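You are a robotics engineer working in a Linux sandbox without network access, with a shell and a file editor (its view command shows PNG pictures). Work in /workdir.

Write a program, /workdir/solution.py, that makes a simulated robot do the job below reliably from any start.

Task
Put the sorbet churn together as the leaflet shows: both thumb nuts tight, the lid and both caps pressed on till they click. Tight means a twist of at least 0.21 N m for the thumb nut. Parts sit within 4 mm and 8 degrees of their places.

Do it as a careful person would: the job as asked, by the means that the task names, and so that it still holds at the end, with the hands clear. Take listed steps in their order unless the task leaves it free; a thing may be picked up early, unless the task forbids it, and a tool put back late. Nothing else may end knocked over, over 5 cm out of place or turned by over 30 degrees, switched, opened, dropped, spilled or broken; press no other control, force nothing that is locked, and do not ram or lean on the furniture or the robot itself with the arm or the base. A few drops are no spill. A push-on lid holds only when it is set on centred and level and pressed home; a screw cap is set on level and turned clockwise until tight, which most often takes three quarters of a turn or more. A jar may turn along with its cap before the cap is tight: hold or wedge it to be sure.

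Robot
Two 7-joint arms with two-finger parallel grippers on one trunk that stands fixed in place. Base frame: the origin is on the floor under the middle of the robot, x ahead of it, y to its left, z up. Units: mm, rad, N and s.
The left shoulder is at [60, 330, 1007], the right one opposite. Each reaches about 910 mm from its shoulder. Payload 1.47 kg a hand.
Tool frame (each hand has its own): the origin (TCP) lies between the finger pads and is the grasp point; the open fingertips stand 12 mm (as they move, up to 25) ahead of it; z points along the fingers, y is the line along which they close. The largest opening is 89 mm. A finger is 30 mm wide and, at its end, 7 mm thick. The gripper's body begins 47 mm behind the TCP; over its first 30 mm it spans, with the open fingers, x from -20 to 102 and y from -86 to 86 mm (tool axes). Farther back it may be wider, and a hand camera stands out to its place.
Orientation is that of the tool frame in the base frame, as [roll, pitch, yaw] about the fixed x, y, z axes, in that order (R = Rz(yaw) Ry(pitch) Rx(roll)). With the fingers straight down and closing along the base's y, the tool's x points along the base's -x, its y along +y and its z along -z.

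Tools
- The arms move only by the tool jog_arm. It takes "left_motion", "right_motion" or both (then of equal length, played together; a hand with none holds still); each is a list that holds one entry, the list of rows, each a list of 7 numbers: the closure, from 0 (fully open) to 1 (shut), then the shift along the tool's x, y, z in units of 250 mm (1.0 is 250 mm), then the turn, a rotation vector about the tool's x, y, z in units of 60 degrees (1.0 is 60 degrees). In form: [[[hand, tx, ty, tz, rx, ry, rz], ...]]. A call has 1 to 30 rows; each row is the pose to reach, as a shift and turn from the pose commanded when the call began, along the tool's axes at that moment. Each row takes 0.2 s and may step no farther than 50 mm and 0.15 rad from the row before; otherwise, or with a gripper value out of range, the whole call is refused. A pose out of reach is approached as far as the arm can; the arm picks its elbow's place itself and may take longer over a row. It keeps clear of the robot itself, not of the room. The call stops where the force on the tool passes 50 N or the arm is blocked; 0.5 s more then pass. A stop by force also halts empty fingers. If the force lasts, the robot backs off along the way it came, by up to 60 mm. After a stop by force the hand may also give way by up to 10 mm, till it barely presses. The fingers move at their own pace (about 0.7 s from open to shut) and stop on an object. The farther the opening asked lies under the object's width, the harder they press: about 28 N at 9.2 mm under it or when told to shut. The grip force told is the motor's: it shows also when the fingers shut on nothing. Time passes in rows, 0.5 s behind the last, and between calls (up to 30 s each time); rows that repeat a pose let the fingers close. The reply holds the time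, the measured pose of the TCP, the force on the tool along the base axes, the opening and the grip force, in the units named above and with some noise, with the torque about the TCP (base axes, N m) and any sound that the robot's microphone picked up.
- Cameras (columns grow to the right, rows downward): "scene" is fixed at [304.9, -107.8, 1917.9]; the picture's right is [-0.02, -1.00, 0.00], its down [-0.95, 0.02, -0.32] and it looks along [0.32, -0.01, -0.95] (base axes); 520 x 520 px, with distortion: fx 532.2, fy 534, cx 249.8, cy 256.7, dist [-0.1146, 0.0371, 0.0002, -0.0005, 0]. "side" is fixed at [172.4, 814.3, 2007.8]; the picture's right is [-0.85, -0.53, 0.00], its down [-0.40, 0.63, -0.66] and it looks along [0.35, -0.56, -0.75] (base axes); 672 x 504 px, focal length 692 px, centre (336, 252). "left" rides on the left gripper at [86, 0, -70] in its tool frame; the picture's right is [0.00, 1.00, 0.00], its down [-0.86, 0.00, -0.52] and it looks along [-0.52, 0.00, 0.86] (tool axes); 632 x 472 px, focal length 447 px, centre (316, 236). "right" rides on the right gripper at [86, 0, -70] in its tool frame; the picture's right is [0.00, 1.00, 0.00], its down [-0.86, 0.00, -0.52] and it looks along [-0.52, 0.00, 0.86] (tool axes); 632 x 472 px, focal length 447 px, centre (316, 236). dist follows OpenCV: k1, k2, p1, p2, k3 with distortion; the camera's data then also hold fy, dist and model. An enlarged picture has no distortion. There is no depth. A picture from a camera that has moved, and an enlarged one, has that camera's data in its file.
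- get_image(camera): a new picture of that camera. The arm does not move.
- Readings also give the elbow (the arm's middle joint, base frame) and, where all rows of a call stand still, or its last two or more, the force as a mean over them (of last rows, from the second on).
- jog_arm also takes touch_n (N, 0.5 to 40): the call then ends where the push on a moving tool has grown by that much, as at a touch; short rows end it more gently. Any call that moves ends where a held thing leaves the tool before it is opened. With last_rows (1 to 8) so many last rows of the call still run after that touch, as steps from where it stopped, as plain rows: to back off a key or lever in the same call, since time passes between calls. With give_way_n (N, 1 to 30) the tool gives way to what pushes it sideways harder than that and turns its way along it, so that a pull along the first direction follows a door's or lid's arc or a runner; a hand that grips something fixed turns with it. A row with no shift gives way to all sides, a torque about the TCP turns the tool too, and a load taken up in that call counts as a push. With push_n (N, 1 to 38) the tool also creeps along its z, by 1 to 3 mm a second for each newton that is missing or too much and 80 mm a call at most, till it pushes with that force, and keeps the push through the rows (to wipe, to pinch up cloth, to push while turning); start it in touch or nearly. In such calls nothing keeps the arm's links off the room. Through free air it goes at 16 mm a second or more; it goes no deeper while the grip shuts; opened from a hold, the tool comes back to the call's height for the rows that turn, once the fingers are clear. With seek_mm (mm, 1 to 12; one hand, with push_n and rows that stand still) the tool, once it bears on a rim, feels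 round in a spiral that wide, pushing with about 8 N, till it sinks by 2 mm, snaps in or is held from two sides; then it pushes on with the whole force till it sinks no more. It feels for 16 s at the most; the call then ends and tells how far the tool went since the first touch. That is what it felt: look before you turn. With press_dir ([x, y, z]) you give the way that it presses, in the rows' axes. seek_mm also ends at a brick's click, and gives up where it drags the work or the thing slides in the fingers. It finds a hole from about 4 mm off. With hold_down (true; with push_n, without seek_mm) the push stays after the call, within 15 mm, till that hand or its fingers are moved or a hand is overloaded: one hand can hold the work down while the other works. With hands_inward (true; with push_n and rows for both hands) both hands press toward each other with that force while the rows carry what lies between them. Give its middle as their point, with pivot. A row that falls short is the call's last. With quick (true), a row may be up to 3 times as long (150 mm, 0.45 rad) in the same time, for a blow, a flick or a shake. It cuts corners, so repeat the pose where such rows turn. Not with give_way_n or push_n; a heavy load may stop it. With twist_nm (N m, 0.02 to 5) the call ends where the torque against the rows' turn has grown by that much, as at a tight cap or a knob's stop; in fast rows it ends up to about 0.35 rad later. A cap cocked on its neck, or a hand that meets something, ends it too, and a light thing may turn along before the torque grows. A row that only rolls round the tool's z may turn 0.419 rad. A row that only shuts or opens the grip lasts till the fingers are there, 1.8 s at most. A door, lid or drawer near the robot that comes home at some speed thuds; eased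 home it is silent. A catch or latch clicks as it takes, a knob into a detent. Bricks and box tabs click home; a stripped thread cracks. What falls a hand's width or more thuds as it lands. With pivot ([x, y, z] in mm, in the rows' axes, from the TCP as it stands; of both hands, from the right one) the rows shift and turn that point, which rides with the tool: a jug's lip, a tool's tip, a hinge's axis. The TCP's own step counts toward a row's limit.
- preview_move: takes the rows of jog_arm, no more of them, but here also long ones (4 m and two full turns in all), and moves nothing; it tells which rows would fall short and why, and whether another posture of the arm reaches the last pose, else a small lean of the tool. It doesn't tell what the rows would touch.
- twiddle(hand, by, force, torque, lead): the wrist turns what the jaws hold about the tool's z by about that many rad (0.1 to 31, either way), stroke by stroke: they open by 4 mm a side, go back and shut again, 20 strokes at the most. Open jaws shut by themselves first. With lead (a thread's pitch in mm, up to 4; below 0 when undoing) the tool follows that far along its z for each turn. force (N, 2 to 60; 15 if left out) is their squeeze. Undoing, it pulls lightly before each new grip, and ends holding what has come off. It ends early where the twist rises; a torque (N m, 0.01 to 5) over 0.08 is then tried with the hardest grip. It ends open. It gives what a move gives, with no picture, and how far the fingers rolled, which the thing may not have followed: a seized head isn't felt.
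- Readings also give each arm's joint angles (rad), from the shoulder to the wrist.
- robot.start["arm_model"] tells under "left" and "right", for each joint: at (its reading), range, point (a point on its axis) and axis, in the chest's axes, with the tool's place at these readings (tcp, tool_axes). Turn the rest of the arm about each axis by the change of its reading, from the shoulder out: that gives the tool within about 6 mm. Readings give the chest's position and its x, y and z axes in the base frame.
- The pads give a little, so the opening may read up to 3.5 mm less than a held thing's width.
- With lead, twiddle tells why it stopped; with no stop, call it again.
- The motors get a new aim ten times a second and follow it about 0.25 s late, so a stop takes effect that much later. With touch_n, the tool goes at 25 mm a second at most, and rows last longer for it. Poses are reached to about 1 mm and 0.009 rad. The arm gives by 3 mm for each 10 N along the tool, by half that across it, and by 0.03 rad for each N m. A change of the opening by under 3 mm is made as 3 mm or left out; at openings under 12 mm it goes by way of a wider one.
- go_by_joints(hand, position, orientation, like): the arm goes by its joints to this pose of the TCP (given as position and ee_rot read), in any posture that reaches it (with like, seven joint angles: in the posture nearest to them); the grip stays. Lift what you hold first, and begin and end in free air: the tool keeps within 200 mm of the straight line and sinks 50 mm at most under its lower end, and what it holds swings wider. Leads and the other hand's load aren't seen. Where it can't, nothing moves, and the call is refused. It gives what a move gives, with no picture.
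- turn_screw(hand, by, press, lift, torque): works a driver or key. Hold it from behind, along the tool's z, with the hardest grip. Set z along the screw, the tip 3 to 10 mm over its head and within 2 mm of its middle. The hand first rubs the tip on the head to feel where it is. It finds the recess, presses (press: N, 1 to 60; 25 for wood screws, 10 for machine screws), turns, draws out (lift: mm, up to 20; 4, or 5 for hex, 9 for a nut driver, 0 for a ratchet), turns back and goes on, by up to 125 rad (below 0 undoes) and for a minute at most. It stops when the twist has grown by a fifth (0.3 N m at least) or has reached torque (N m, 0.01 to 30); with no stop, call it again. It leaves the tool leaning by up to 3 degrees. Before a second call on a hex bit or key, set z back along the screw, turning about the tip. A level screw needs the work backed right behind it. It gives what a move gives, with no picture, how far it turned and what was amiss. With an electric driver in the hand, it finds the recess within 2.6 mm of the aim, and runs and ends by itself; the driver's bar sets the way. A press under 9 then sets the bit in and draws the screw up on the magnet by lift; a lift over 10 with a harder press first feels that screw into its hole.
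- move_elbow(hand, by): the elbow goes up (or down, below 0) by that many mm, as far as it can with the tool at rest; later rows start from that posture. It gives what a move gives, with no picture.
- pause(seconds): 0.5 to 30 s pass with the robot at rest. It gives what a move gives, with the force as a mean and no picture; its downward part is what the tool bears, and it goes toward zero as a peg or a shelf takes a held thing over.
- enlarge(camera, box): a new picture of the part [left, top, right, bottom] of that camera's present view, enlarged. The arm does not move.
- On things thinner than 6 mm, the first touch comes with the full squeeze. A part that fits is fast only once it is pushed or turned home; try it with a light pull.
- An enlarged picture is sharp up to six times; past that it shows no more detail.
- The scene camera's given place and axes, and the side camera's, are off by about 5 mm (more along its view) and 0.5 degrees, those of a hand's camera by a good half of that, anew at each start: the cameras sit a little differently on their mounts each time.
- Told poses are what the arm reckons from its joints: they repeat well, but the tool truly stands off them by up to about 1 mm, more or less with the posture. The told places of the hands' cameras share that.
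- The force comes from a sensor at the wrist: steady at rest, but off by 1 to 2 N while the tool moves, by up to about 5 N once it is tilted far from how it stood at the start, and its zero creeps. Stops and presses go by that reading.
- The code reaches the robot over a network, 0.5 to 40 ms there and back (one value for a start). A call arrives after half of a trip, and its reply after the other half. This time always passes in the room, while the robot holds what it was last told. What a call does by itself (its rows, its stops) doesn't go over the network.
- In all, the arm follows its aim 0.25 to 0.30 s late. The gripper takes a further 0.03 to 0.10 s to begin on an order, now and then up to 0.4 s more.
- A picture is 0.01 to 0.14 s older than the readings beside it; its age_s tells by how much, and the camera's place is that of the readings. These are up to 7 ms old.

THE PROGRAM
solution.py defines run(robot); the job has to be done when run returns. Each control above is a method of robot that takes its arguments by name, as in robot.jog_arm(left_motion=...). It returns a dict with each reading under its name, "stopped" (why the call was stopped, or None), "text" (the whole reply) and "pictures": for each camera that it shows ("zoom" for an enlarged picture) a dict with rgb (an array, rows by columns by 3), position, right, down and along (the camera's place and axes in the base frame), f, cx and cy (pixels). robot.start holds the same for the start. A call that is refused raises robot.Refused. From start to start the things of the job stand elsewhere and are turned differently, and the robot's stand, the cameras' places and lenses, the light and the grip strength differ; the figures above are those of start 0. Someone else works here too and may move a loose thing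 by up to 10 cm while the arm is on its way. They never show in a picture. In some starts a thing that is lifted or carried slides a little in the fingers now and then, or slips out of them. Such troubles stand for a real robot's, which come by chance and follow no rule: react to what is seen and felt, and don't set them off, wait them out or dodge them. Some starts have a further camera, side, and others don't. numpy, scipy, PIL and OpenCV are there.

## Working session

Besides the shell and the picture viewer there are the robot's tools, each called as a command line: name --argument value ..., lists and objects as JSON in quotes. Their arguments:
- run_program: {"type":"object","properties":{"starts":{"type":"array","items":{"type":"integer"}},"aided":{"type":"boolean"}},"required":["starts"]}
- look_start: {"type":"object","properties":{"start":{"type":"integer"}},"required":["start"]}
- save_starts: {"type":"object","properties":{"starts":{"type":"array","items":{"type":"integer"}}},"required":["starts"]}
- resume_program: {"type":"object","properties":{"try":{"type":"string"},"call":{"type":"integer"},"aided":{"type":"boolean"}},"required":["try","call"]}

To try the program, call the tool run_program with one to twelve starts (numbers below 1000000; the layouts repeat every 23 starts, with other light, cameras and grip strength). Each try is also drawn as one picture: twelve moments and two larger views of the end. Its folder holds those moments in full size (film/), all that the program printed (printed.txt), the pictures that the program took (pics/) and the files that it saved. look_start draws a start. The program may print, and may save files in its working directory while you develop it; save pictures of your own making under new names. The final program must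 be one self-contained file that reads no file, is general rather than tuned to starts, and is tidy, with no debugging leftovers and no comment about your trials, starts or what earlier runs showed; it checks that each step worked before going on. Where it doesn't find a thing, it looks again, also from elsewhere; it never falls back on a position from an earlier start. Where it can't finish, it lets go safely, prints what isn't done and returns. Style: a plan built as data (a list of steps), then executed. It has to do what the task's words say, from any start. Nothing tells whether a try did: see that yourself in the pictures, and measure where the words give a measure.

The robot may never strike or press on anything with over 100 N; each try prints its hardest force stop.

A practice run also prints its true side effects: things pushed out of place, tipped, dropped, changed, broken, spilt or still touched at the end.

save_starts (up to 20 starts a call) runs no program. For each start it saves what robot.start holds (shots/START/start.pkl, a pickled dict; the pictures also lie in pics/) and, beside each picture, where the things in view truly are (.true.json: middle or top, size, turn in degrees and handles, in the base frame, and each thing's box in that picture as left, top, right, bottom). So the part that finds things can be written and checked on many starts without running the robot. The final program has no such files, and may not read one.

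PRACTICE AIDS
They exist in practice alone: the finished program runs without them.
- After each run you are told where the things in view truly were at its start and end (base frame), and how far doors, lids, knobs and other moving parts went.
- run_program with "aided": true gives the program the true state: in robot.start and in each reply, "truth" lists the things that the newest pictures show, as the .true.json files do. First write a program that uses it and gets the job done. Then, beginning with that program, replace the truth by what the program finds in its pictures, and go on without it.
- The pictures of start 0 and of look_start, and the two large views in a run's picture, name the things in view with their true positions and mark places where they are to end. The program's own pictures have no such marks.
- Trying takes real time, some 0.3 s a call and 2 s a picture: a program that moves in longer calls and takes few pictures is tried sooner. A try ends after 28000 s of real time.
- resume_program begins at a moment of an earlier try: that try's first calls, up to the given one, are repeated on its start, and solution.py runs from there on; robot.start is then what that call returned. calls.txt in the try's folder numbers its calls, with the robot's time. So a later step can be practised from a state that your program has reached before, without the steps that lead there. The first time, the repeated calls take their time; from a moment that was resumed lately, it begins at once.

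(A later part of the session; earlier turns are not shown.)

View /tmp/a.png

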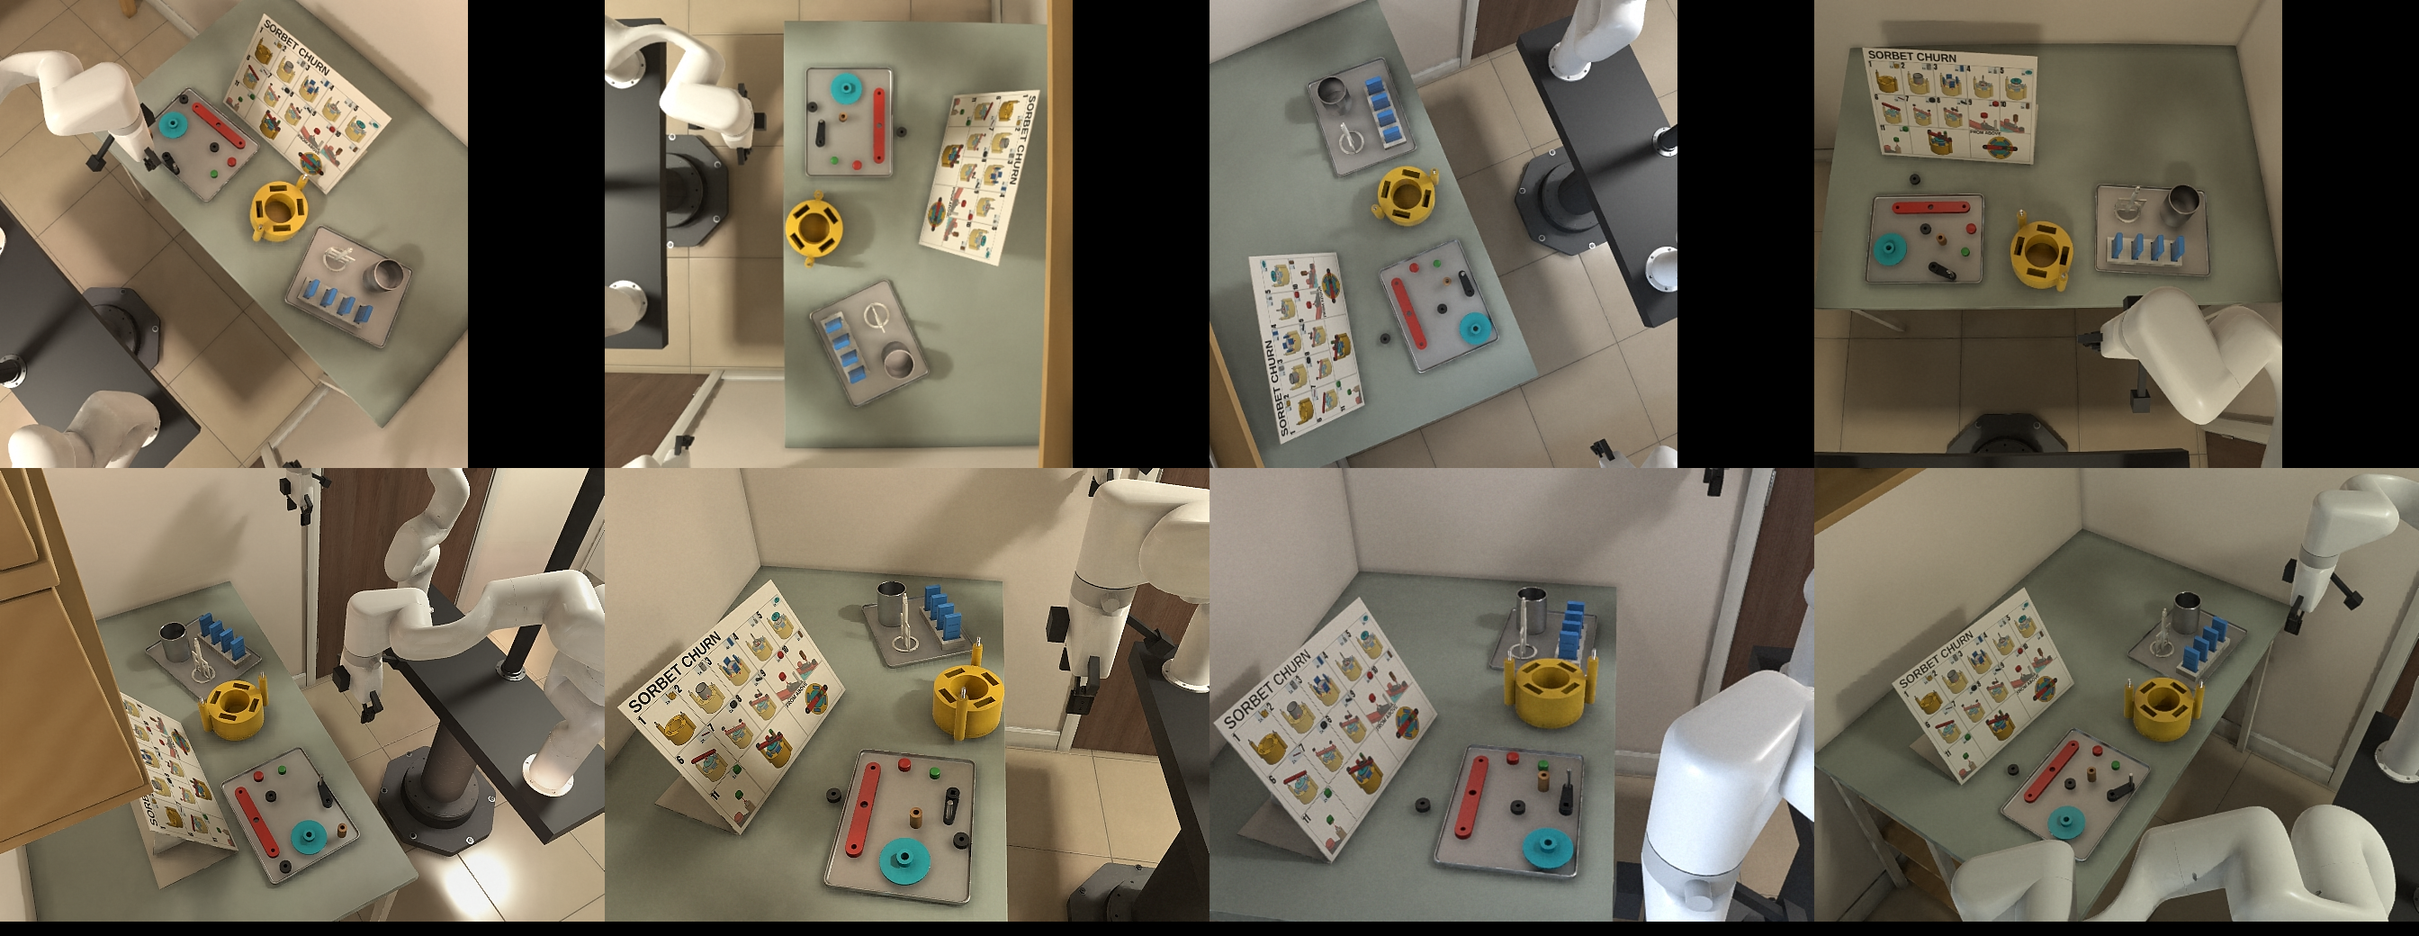

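```bash
cd /workdir; ls; ls dev; cat dev/p1_geometry.py
```

```text
dev
mont.py
pics
runs
shots
solution.py
start0
tab.py
M.pkl
base0.py
base1.py
d1.py
d2.py
d3.py
d4.py
d5.py
dims.py
e1.py
e10.py
e11.py
e2.py
e3.py
e4.py
e5.py
e6.py
e7.py
e8.py
e9.py
load.py
o1.py
o2.py
p1_geometry.py
p2_parts.py
p3_view.py
"""Puts the sorbet churn together as its leaflet shows.

The parts are found by fitting their outlines to the pictures. Each one is
looked at again before it is gripped, in the grip, and once it is in place.
Units: mm, N and degrees; a pose is a 4 x 4 matrix in the base frame.
"""
import itertools
import math
from dataclasses import dataclass, field

import cv2
import numpy as np
from scipy.spatial.transform import Rotation

UP = np.array([0.0, 0.0, 1.0])


# ---------------------------------------------------------------- geometry

def vec(*values):
    return np.array(values, float)


def unit(v):
    return v / np.maximum(np.linalg.norm(v, axis=-1, keepdims=True), 1e-9)


def wrap(angle, period=360.0):
    return (angle + period / 2) % period - period / 2


def toward(angle):
    return vec(math.cos(math.radians(angle)), math.sin(math.radians(angle)), 0)


def bearing(v):
    return math.degrees(math.atan2(v[1], v[0]))


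def spin(rotvec):
    return cv2.Rodrigues(np.radians(np.asarray(rotvec, float)))[0]


def turn_of(rotation):
    return Rotation.from_matrix(rotation).as_rotvec(degrees=True)


def frame(position=(0, 0, 0), rotation=None):
    pose = np.eye(4)
    pose[:3, 3] = position
    if rotation is not None:
        pose[:3, :3] = rotation
    return pose


def upright(x, y, z, yaw=0.0):
    return frame((x, y, z), spin((0, 0, yaw)))


def shifted(pose, shift):
    return frame(pose[:3, 3] + shift, pose[:3, :3])


def nudged(pose, six):
    """The pose shifted and turned about its own origin, along the base's axes."""
    return frame(pose[:3, 3] + six[:3], spin(six[3:]) @ pose[:3, :3])


def inverse(pose):
    return frame(-pose[:3, :3].T @ pose[:3, 3], pose[:3, :3].T)


def apply(pose, points):
    return np.asarray(points, float) @ pose[:3, :3].T + pose[:3, 3]


def yaw_of(pose):
    return bearing(pose[:3, 0])


def lean_of(pose):
    return math.degrees(math.acos(np.clip(pose[2, 2], -1, 1)))


def apart(a, b):
    """The level distance between two poses."""
    return math.hypot(a[0, 3] - b[0, 3], a[1, 3] - b[1, 3])


@dataclass
class Solid:
    """A box, or a cylinder along its z, by its half sizes round a pose."""
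    pose: np.ndarray
    half: np.ndarray
    round: bool = False
    bore: float = 0.0

    def placed(self, pose):
        return Solid(pose @ self.pose, self.half, self.round, self.bore)

    def distance(self, points):
        local = np.abs((points - self.pose[:3, 3]) @ self.pose[:3, :3])
        if self.round:
            radius = np.hypot(local[..., 0], local[..., 1])
            wall = np.maximum(radius - self.half[0], self.bore - radius if self.bore else -np.inf)
            out = np.stack([wall, local[..., 2] - self.half[2]], -1)
        else:
            out = local - self.half
        return np.linalg.norm(np.maximum(out, 0), axis=-1) + np.minimum(out.max(-1), 0)

    def hides(self, points, eye, grow=-0.25):
        """Which of the points lie behind this solid, seen from the eye."""
        start = (eye - self.pose[:3, 3]) @ self.pose[:3, :3]
        ray = (points - eye) @ self.pose[:3, :3]
        ray[np.abs(ray) < 1e-9] = 1e-9
        half = self.half + grow
        low, high = (-half - start) / ray, (half - start) / ray
        enter, leave = np.minimum(low, high), np.maximum(low, high)
        if self.round:
            a = (ray[:, :2] ** 2).sum(1)
            b = ray[:, :2] @ start[:2]
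            root = np.sqrt(np.maximum(b * b - a * (start[:2] @ start[:2] - half[0] ** 2), 0))
            enter[:, :2], leave[:, :2] = ((-b - root) / a)[:, None], ((-b + root) / a)[:, None]
        enter, leave = np.maximum(enter.max(1), 0), np.minimum(leave.min(1), 1)
        hidden = enter < leave
        if self.bore:
            ends = [np.linalg.norm(start[:2] + t[:, None] * ray[:, :2], axis=1) for t in (enter, leave)]
            hidden &= np.maximum(*ends) > self.bore - grow
        return hidden


def block(x, y, z, yaw=0.0):
    """A box by its spans, turned about the origin."""
    spans = np.sort(np.array([x, y, z], float), axis=1)
    return Solid(upright(0, 0, 0, yaw) @ frame(spans.mean(1)), (spans[:, 1] - spans[:, 0]) / 2)


def drum(radius, low, high, x=0.0):
    return Solid(frame((x, 0, (low + high) / 2)), vec(radius, radius, (high - low) / 2), True)


class Shape:
    """A thing's edges as points with tangents, and the solids that make it up.

    A rounded edge is kept as its centre line and radius, so that its outline
    can be worked out for any view.
    """

    def __init__(self, spacing):
        self.spacing = spacing
        self.edges = np.zeros((0, 11))
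        self.solids = []

    def _add(self, points, tangents, radius=0.0, outward=(0, 0, 0), least=-1.0):
        rows = np.zeros((len(points), 11))
        rows[:, :3], rows[:, 3:6], rows[:, 6:9], rows[:, 10] = points, tangents, outward, least
        for signed in {radius, -radius}:
            rows[:, 9] = signed
            self.edges = np.vstack([self.edges, rows])

    def line(self, a, b, radius=0.0, outward=None, count=None):
        a, b = vec(*a), vec(*b)
        count = count or max(3, round(np.linalg.norm(b - a) / self.spacing))
        points = a + np.outer((np.arange(count) + 0.5) / count, b - a)
        if outward is None:
            self._add(points, unit(b - a), radius)
        else:
            self._add(points, unit(b - a), radius, unit(vec(*outward)), 0.69)

    def circle(self, radius, z, x=0.0, arc=(0, 360), fillet=0.0):
        sweep = math.radians(arc[1] - arc[0])
        count = max(round(sweep * 3.9), round(radius * sweep / self.spacing))
        angle = math.radians(arc[0]) + sweep * (np.arange(count) + 0.5) / count
        radial = np.column_stack([np.cos(angle), np.sin(angle), 0 * angle])
        centres = vec(x, 0, z - fillet) + (radius - fillet) * radial
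        self._add(centres, np.cross(UP, radial), fillet, unit(radial + UP), 0.69 if fillet else -1.0)

    def rectangle(self, x, y, z, yaw=0.0, inset=0.8):
        corners = apply(upright(0, 0, z, yaw), [(x[0], y[0], 0), (x[1], y[0], 0),
                                                (x[1], y[1], 0), (x[0], y[1], 0)])
        for a, b in zip(corners, np.roll(corners, 1, axis=0)):
            self.line(a + inset * unit(b - a), b - inset * unit(b - a))

    def cylinder(self, radius, low, high, x=0.0, top=True, foot=False):
        self.solids.append(drum(radius, low, high, x))
        self.line((x, 0, low + 1), (x, 0, high - 1.5), radius)
        if top:
            self.circle(radius, high, x)
        if foot:
            self.circle(radius, low, x)

    def outline(self, pose, eye):
        """Edge points and tangents in the base frame, and which of them can show."""
        rotation = pose[:3, :3].T
        centres, tangents = apply(pose, self.edges[:, :3]), self.edges[:, 3:6] @ rotation
        radius = self.edges[:, 9:10]
        across = np.cross(tangents, centres - eye)
        side = unit(across)
        lean = np.clip(radius / (np.linalg.norm(across, axis=1, keepdims=True) + 1e-6), -1, 1)
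        side = side * np.sqrt(1 - lean ** 2) + lean * np.cross(tangents, side)
        facing = (side * np.sign(radius) * (self.edges[:, 6:9] @ rotation)).sum(1)
        return centres + radius * side, tangents, facing >= self.edges[:, 10]

    def placed(self, pose):
        return [solid.placed(pose) for solid in self.solids]

    def moved(self, pose):
        shape = Shape(self.spacing)
        shape.solids, shape.edges = self.placed(pose), self.edges.copy()
        for i in (0, 3, 6):
            shape.edges[:, i:i + 3] = self.edges[:, i:i + 3] @ pose[:3, :3].T
        shape.edges[:, :3] += pose[:3, 3]
        return shape
```

```bash
cd /workdir; cat dev/p2_parts.py; cat dev/p3_view.py
```

```text
# ------------------------------------------------------------------- parts
# Every part's origin is the middle of its foot; the crank's is under its hub.

POST = 88.0          # from the tub's axis to a post's
SLOT = 55.3          # from the tub's axis to the middle of a slot
CRANK_THROW = 52.0
TRAY_FLOOR = 4.0
TABLE = 740.0
LEAFLET_LEAN = frame((0, 0, 2), spin((0, -60, 0)))


def tub_shape():
    shape = Shape(3.0)
    shape.cylinder(75, 0, 84)
    shape.solids[0].bore = 41.1
    shape.circle(41.1, 84)
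    for yaw in (45, 135, 225, 315):
        shape.rectangle((SLOT - 7.9, SLOT + 7.9), (-23, 23), 84, yaw)
    for x in (POST, -POST):
        shape.cylinder(10.9, 5, 131.5, x)
        shape.cylinder(4, 131.5, 156, x, top=False)
        shape.circle(3.1, 156, x)
    return shape


def canister_shape():
    shape = Shape(2.5)
    shape.cylinder(40, 0, 100)
    shape.circle(37, 100)
    return shape


def pack_shape():
    shape = Shape(2.5)
    fillet = 3.6
    a, b, top = 22 - fillet, 7 - fillet, 92 - fillet
    shape.solids.append(block((-21, 21), (-6, 6), (1, 91)))
    for i in (1, -1):
        for z, up in ((top, 1), (fillet, -1)):
            shape.line((-a, i * b, z), (a, i * b, z), fillet, (0, i, up))
            shape.line((i * a, -b, z), (i * a, b, z), fillet, (i, 0, up), count=6)
        for j in (1, -1):
            shape.line((i * a, j * b, fillet), (i * a, j * b, top), fillet, (i, j, 0))
    return shape


def paddle_shape():
    shape = Shape(2.0)
    shape.circle(35.5, 3)
    shape.circle(29.2, 3)
    shape.solids += [Solid(frame((0, 0, 1.5)), vec(35.5, 35.5, 1.5), True, 29.2),
                     block((-35, 35), (-2, 2), (71, 78)), block((-35, 35), (-2, 2), (36, 43)),
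                     block((-4.5, 4.5), (-4.5, 4.5), (128.5, 143))]
    shape.cylinder(6.25, 0, 128.5)
    shape.rectangle((-34.8, 34.8), (-2, 2), 78)
    shape.rectangle((-4.5, 4.5), (-4.5, 4.5), 143)
    for i in (1, -1):
        shape.solids.append(block((i * 28, i * 34.8), (-2, 2), (0, 78)))
        for j in (1, -1):
            shape.line((i * 34.8, j * 2, 3), (i * 34.8, j * 2, 78))
            shape.line((i * 4.5, j * 4.5, 129), (i * 4.5, j * 4.5, 143))
    shape.cylinder(3, 143, 153, top=False)
    shape.circle(2.1, 153)
    return shape


def lid_shape():
    shape = Shape(2.0)
    shape.cylinder(43, 6.5, 9.5)
    shape.cylinder(14, 9.5, 22)
    shape.circle(7, 22)
    shape.solids.append(drum(36.5, 0, 6.5))
    return shape


def bar_shape():
    shape = Shape(3.0)
    shape.solids += [block((-POST, POST), (-15, 15), (0, 12)), drum(15, 0, 12, POST), drum(15, 0, 12, -POST)]
    for side in (1, -1):
        for z in (0, 12):
            shape.line((-POST, 15 * side, z), (POST, 15 * side, z))
            shape.circle(15, z, POST * side, (-90 * side, 180 - 90 * side))
        shape.circle(4.7, 12, POST * side)
    shape.circle(7, 12)
    return shape


def nut_shape():
    shape = Shape(1.5)
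    shape.cylinder(13.8, 3, 15, foot=True)
    shape.circle(4.35, 15)
    shape.solids.append(drum(9, 0, 3))
    return shape


def crank_shape():
    shape = Shape(1.5)
    shape.cylinder(13, 0, 15)
    shape.circle(13, 0, arc=(90, 270))
    shape.rectangle((-4.9, 4.9), (-4.9, 4.9), 15)
    shape.solids += [block((0, 26), (-11.5, 11.5), (0, 9.5)), block((26, CRANK_THROW), (-10, 10), (0, 9.5)),
                     drum(10, 0, 9.5, CRANK_THROW)]
    for z in (0, 9.5):
        shape.circle(10, z, CRANK_THROW, (-90, 90))
        for side in (1, -1):
            shape.line((9, 12.45 * side, z), (CRANK_THROW, 10 * side, z))
    shape.cylinder(4.9, 9.5, 56, CRANK_THROW, top=False)
    shape.circle(3.9, 56, CRANK_THROW)
    return shape


def grip_shape():
    shape = Shape(1.5)
    shape.cylinder(11, 0, 36, foot=True)
    shape.circle(5.35, 36)
    return shape


def cap_shape(radius):
    shape = Shape(1.2)
    shape.solids += [drum(radius, 0, 11.5), drum(radius - 3, 11.5, 14.7)]
    shape.line((0, 0, 1), (0, 0, 11), radius)
    shape.circle(radius, 15, fillet=3.8)
    shape.circle(radius, 0)
    return shape


def tray_shape():
    shape = Shape(7.0)
    shape.rectangle((-149, 149), (-119, 119), 11, inset=14)
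    for side in (1, -1):
        shape.solids += [block((side * 143, side * 150), (-120, 120), (0, 11)),
                         block((-150, 150), (side * 113, side * 120), (0, 11))]
    return shape


def leaflet_shape():
    shape = Shape(12.0)
    shape.rectangle((0, 297), (-210, 210), 0)
    shape.solids.append(block((0, 297), (-210, 210), (-4, 0)))
    return shape.moved(LEAFLET_LEAN)


@dataclass
class Grip:
    """Where the jaws take a part: round the upright line through `at`, closing along one
    of `lines` (yaws in the part; any if None), the fingertips at one of the heights `tips`."""
    width: float
    top: float
    tips: tuple
    at: tuple = (0, 0)
    lines: tuple = None
    rolls: tuple = (0,)
    cost: float = 0.0


@dataclass
class Kind:
    name: str
    shape: Shape
    colour: str          # a key of View.shows, to be seen at the spots
    spots: list
    period: float        # the turn after which it looks the same; 0 if it is round
    grips: list = ()
    count: int = 1
    step: float = 3.0    # of the grid on which it is sought

    @property
    def top(self):
        return max(solid.pose[2, 3] + solid.half[2] for solid in self.shape.solids)


def ring_of(radius, z, count=6):
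    return [toward(360 * i / count) * radius + z * UP for i in range(count)]


TUB = Kind("tub", tub_shape(), "yellow", ring_of(69, 84, 8), 180, step=5.0,
           grips=[Grip(35, 84, (56,), tuple(58 * toward(yaw)[:2]), (yaw,))
                  for yaw in range(0, 360, 15) if abs(wrap(yaw, 180)) > 40])
CANISTER = Kind("canister", canister_shape(), "grey", ring_of(25, 100), 0, [Grip(80, 100, (80,))], step=4.0)
PACK = Kind("freezer pack", pack_shape(), "blue", [(x, 0, 92) for x in (-15, 0, 15)], 180,
            [Grip(44, 92, (76, 80), lines=(0,))], count=4)
PADDLE = Kind("paddle", paddle_shape(), "pale", ring_of(32.3, 3) + [(0, 0, 153)], 180, [Grip(12.5, 128, (106,))])
LID = Kind("lid", lid_shape(), "teal", ring_of(32, 9.5), 0, [Grip(28, 22, (11,))], step=4.0)
BAR = Kind("cross bar", bar_shape(), "red", [(x, 0, 12) for x in (-70, -45, -20, 20, 45, 70)], 180,
           [Grip(30, 12, (1.5,), (x, 0), (90,), (0, 3.5, -3.5, 7, -7), abs(x) / 6) for x in (0, 30, -30, 55, -55)])
NUT = Kind("thumb nut", nut_shape(), "black", ring_of(9.5, 15), 0, [Grip(27.5, 15, (2.5, 5, 8.5))], count=2)
CRANK = Kind("crank", crank_shape(), "black", ring_of(9.5, 15) + [(x, 0, 9.5) for x in (22, 30, 38)], 360,
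             [Grip(26, 15, (1.5, 5, 8.5), lines=(90,)), Grip(75, 9.5, (1.5,), (24.5, 0), (0,), cost=40),
              Grip(10, 55, (22,), (CRANK_THROW, 0), cost=60)])
HUB_CAP = Kind("red hub cap", cap_shape(13), "red", ring_of(7, 15), 0, [Grip(26, 12, (1.5, 4))])
HANDLE = Kind("wooden grip", grip_shape(), "brown", ring_of(8.2, 36), 0, [Grip(22, 36, (16,))])
GRIP_CAP = Kind("green grip cap", cap_shape(10.5), "green", ring_of(5.5, 15), 0, [Grip(21, 12, (1.5, 4))])
TRAY = Kind("tray", tray_shape(), "any", [(0, 0, TRAY_FLOOR)], 180, count=2, step=7.0)
LEAFLET = Kind("leaflet", leaflet_shape(), "pale",
               apply(LEAFLET_LEAN, [(x, y, 0) for x in (15, 90, 170) for y in (-190, -70, 70, 190)]), 360, step=9.0)
PARTS = (TUB, LID, BAR, PACK, CANISTER, PADDLE, CRANK, NUT, HUB_CAP, HANDLE, GRIP_CAP)


# ---------------------------------------------------------------- pictures

HUES = {"yellow": (32, 62, 0.5), "red": (-20, 15, 0.42), "green": (80, 150, 0.36), "teal": (155, 197, 0.33),
        "blue": (190, 235, 0.3), "brown": (14, 44, 0.36)}      # from, to, least saturation


class View:
    """A picture with its camera. `mount` corrects the camera's told pose."""

    def __init__(self, picture, mount=None, blockers=()):
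        axes = np.column_stack([picture["right"], picture["down"], picture["along"]])
        self.told = frame(picture["position"], Rotation.from_matrix(axes).as_matrix())
        self.pose = self.told if mount is None else self.told @ mount
        self.focal = vec(picture["f"], picture.get("fy", picture["f"]))
        self.centre = vec(picture["cx"], picture["cy"]) - 0.5
        self.dist = picture.get("dist")
        self.blockers = list(blockers)
        self.rgb = cv2.GaussianBlur(np.asarray(picture["rgb"], np.float32) / 255, (0, 0), 0.8)
        self.size = vec(self.rgb.shape[1], self.rgb.shape[0])
        root = np.sqrt(self.rgb + 0.02)
        self.tones = np.dstack([root.mean(2), 1.1 * (root[..., 0] - root[..., 1]),
                                0.8 * (root[..., 2] - root[..., :2].mean(2))]) * 100
        grain = np.median(np.linalg.norm(self.tones[:, 2:] - self.tones[:, :-2], axis=2)) / 2
        self.faint = max(0.45, 1.6 * float(grain))
        self.maps = {}

    @property
    def eye(self):
        return self.pose[:3, 3]

    def project(self, points, pose=None):
        pose = self.pose if pose is None else pose
        local = (points - pose[:3, 3]) @ pose[:3, :3]
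        flat = local[..., :2] / np.maximum(local[..., 2:], 1.0)
        if self.dist is not None:
            k1, k2, p1, p2, k3 = self.dist
            x, y = flat[..., 0], flat[..., 1]
            r2 = np.minimum(x * x + y * y, 1.0)
            gain = 1 + r2 * (k1 + r2 * (k2 + r2 * k3))
            flat = np.stack([x * gain + 2 * p1 * x * y + p2 * (r2 + 2 * x * x),
                             y * gain + p1 * (r2 + 2 * y * y) + 2 * p2 * x * y], -1)
        return self.centre + self.focal * flat

    def scale(self, point):
        """Pixels to the millimetre at that point."""
        return self.focal[0] / max((point - self.eye) @ self.pose[:3, 2], 1.0)

    def inside(self, pixels, margin=2):
        return ((pixels > margin) & (pixels < self.size - 1 - margin)).all(-1)

    def sample(self, image, pixels):
        pixels = pixels.astype(np.float32)
        return cv2.remap(image, pixels[..., 0], pixels[..., 1], cv2.INTER_LINEAR,
                         borderMode=cv2.BORDER_REPLICATE)

    def shows(self, colour, points):
        """Whether the picture has that colour at each of the points."""
        if colour not in self.maps:
            hue, saturation, value = cv2.split(cv2.cvtColor(self.rgb, cv2.COLOR_RGB2HSV))
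            usual = np.percentile(value, 65)
            if colour in HUES:
                low, high, least = HUES[colour]
                mask = ((hue - low) % 360 < high - low) & (saturation > least) & (value > 0.08)
            else:
                mask = {"black": (value < 0.62 * usual) & ((saturation < 0.4) | (value < 0.12)),
                        "pale": (value > 0.7 * usual) & (saturation < 0.45),
                        "grey": (saturation < 0.45) | (value < 0.15), "any": value >= 0}[colour]
            self.maps[colour] = mask
        pixels = self.project(points)
        column, row = np.moveaxis(np.clip(pixels + 0.5, 0, self.size - 1).astype(int), -1, 0)
        return self.maps[colour][row, column] & self.inside(pixels)

    def edge_map(self, slack):
        """For eight directions, how clear an edge lies within `slack` pixels of each pixel."""
        if slack not in self.maps:
            dx, dy = (cv2.Sobel(self.tones, cv2.CV_32F, *order, scale=1 / 8) for order in ((1, 0), (0, 1)))
            cos, sin = (dx * dx - dy * dy).sum(2), 2 * (dx * dy).sum(2)
            power = np.hypot(cos, sin) + 1e-9
            clarity = np.clip((np.sqrt(power) - self.faint) / (3 * self.faint), 0, 1)
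            disc = cv2.getStructuringElement(cv2.MORPH_ELLIPSE, (2 * slack + 1, 2 * slack + 1))
            layers = []
            for angle in np.arange(8) * math.pi / 4:
                along = np.clip((cos * math.cos(angle) + sin * math.sin(angle)) / power, 0, 1)
                layer = cv2.dilate((clarity * along ** 2).astype(np.float32), disc)
                layers.append(cv2.blur(layer, (slack | 1, slack | 1)))
            self.maps[slack] = np.stack(layers)
        return self.maps[slack]

    def clear(self, points, others=(), own=()):
        """Which of the points are in the picture with nothing in front of them."""
        shown = self.inside(self.project(points))
        for solids, grow in ((own, -0.25), (others, 0.3), (self.blockers, 0.8)):
            for solid in solids:
                shown &= ~solid.hides(points, self.eye, grow)
        return shown

    def trace(self, shape, pose, others=()):
        """The edge points that show: their numbers, pixels and normals."""
        points, tangents, valid = shape.outline(pose, self.eye)
        pixels = self.project(points)
        along = self.project(points + 0.5 * tangents) - pixels
        steep = np.linalg.norm(along, axis=1) < 0.15 * self.scale(pose[:3, 3])
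        index = np.flatnonzero(valid & ~steep & self.clear(points, others, shape.placed(pose)))
        return index, pixels[index], unit(along[index])[:, ::-1] * (1, -1)

    def edges_near(self, pixels, normals, reach):
        """For each pixel, the offset along its normal to the likeliest edge, and its strength."""
        steps = np.arange(-math.ceil(reach) - 2, math.ceil(reach) + 2.1, 0.5)
        line = pixels[:, None] + steps[None, :, None] * normals[:, None]
        aside = 1.5 * normals[:, None, ::-1] * (1, -1)
        profile = sum(self.sample(self.tones, line + k * aside) for k in (-1, 0, 1)) / 3
        slope, steps = np.linalg.norm(profile[:, 4:] - profile[:, :-4], axis=2) / 2, steps[2:-2]
        before, here, after, steps = slope[:, :-2], slope[:, 1:-1], slope[:, 2:], steps[1:-1]
        peak = (here >= before) & (here > after) & (here > self.faint)
        merit = peak * np.sqrt(here) * np.exp(-0.5 * (steps / (0.7 * reach)) ** 2)
        pick = np.arange(len(pixels)), merit.argmax(1)
        bend = np.minimum(before[pick] - 2 * here[pick] + after[pick], -1e-6)
        offset = steps[pick[1]] + 0.25 * np.clip((before[pick] - after[pick]) / bend, -2, 2)
        return offset, here[pick] * peak[pick]


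@dataclass
class Sight:
    """A shape that should show in a view. `place` gives its pose for the unknowns,
    `camera` the camera's where that is unknown too."""
    view: View
    shape: Shape
    place: object
    others: list = field(default_factory=list)
    camera: object = None
    weight: float = 1.0

    def pixels(self, x, index):
        camera = self.view.pose if self.camera is None else self.camera(x)
        points = self.shape.outline(self.place(x), camera[:3, 3])[0]
        return self.view.project(points[index], camera)


def adjust(sights, spread, reaches):
    """Finds the unknowns, each 0 +- spread, that lay the shapes' edges on the pictures' edges.

    `reaches` are the distances (mm) over which edges are sought, round by round.
    """
    spread = np.asarray(spread, float)
    x = np.zeros(len(spread))
    for reach_mm in reaches:
        matches = []
        for sight in sights:
            view, pose = sight.view, sight.place(x)
            if sight.camera is not None:
                view.pose = sight.camera(x)
            index, pixels, normals = view.trace(sight.shape, pose, sight.others)
            if len(index) < 4:
                continue
            reach = float(np.clip(reach_mm * view.scale(pose[:3, 3]), 1.5, 40))
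            offset, strength = view.edges_near(pixels, normals, reach)
            slopes = np.column_stack([((sight.pixels(x + 0.02 * e, index) - pixels) * normals).sum(1)
                                      for e in np.eye(len(x))]) / 0.02
            trust = sight.weight * np.minimum(strength / (4 * view.faint), 1.0)
            matches.append((slopes, offset, trust, np.full(len(index), reach)))
        if not matches:
            break
        slopes, offset, trust, reach = (np.concatenate(column) for column in zip(*matches))
        step = np.zeros(len(x))
        for share in (1.0, 0.5, 0.3, 0.2, 0.15):
            miss = (offset - slopes @ step) / np.maximum(share * reach, 0.6)
            weighted = slopes.T * trust / (1 + miss ** 2) ** 2
            step = np.linalg.solve(weighted @ slopes + np.diag(spread ** -2.0),
                                   weighted @ offset - x / spread ** 2)
        x = x + step
    return x


def agreement(view, shape, pose, others=()):
    """The share of the shape's visible edge points that lie on an edge, and their number."""
    index, pixels, normals = view.trace(shape, pose, others)
    if len(index) < 12:
        return 0.0, len(index)
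    slack = max(1.0, 0.35 * view.scale(pose[:3, 3]))
    offset, strength = view.edges_near(pixels, normals, 2 * slack)
    return float(np.mean((np.abs(offset) < slack) * np.minimum(strength / (2 * view.faint), 1))), len(index)


def likely_poses(view, kind, turns, centres, step, others=()):
    """Poses out of all turns at all centres, the likeliest first and no two at one place."""
    slack = max(1, round(0.6 * step * view.scale(centres.mean(0) + kind.top * UP / 2)))
    layers, found = view.edge_map(slack), []
    for turn in turns:
        coloured = view.shows(kind.colour, centres[:, None] + apply(turn, kind.spots)).mean(1)
        kept = centres[coloured > 0.45]
        cells = np.floor((kept[:, :2] - centres[0, :2]) / (0.2 * (view.eye[2] - centres[0, 2]))) @ (1, 1000)
        for cell in np.unique(cells):
            group = kept[cells == cell]
            middle = shifted(turn, group.mean(0))
            points, tangents, valid = kind.shape.outline(middle, view.eye)
            for solid in kind.shape.placed(middle):
                valid &= ~solid.hides(points, view.eye)
            if np.ptp(group[:, :2], axis=0).max() < 30:
                valid &= view.clear(points, others)
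            index = np.flatnonzero(valid)
            if len(index) < 12:
                continue
            index = index[::len(index) // 110 + 1]
            along = view.project(points[index] + tangents[index]) - view.project(points[index])
            layer = np.round(np.arctan2(-along[:, 0], along[:, 1]) * 8 / math.pi).astype(int) % 8
            pixels = view.project((group - group.mean(0))[:, None] + points[index])
            column, row = np.moveaxis(np.clip(pixels + 0.5, 0, view.size - 1).astype(int), -1, 0)
            score = np.where(view.inside(pixels), layers[layer, row, column], 0.3).mean(1)
            found += [(score[i], shifted(turn, group[i])) for i in np.argsort(-score)[:40]]
    poses = []
    for _, pose in sorted(found, key=lambda entry: -entry[0]):
        if all(apart(pose, other) > 2.5 * step or np.abs(pose[:3, :3] - other[:3, :3]).max() > 0.5
               for other in poses):
            poses.append(pose)
            yield pose


def refine(view, kind, pose, others=(), spread=(5, 5, 0.5, 0.05, 0.05, 8), reaches=(4, 3, 2, 1.2, 0.8)):
    """The pose that fits the picture best, and how well it does (0 to 1)."""
    pose = nudged(pose, adjust([Sight(view, kind.shape, lambda x: nudged(pose, x), others)], spread, reaches))
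    return pose, likeness(view, kind, pose, others)


def likeness(view, kind, pose, others=()):
    share, count = agreement(view, kind.shape, pose, others)
    spots = apply(pose, kind.spots)
    shown = view.clear(spots + 0.5 * pose[:3, 2], others, kind.shape.placed(pose))
    if count < 0.12 * len(kind.shape.edges) or not shown.any():
        return 0.0
    return share * min(1.0, 0.2 + float(view.shows(kind.colour, spots[shown]).mean()))


def grid(x, y, z, step):
    xs, ys = np.meshgrid(np.arange(x[0], x[1] + 0.01, step), np.arange(y[0], y[1] + 0.01, step))
    return np.column_stack([xs.ravel(), ys.ravel(), np.full(xs.size, float(z))])


def all_turns(kind):
    if not kind.period:
        return [frame()]
    arm = np.linalg.norm(kind.shape.edges[:, :2], axis=1).mean()
    count = math.ceil(kind.period / min(math.degrees(1.4 * kind.step / arm), 20))
    return [upright(0, 0, 0, kind.period * i / count) for i in range(count)]
```

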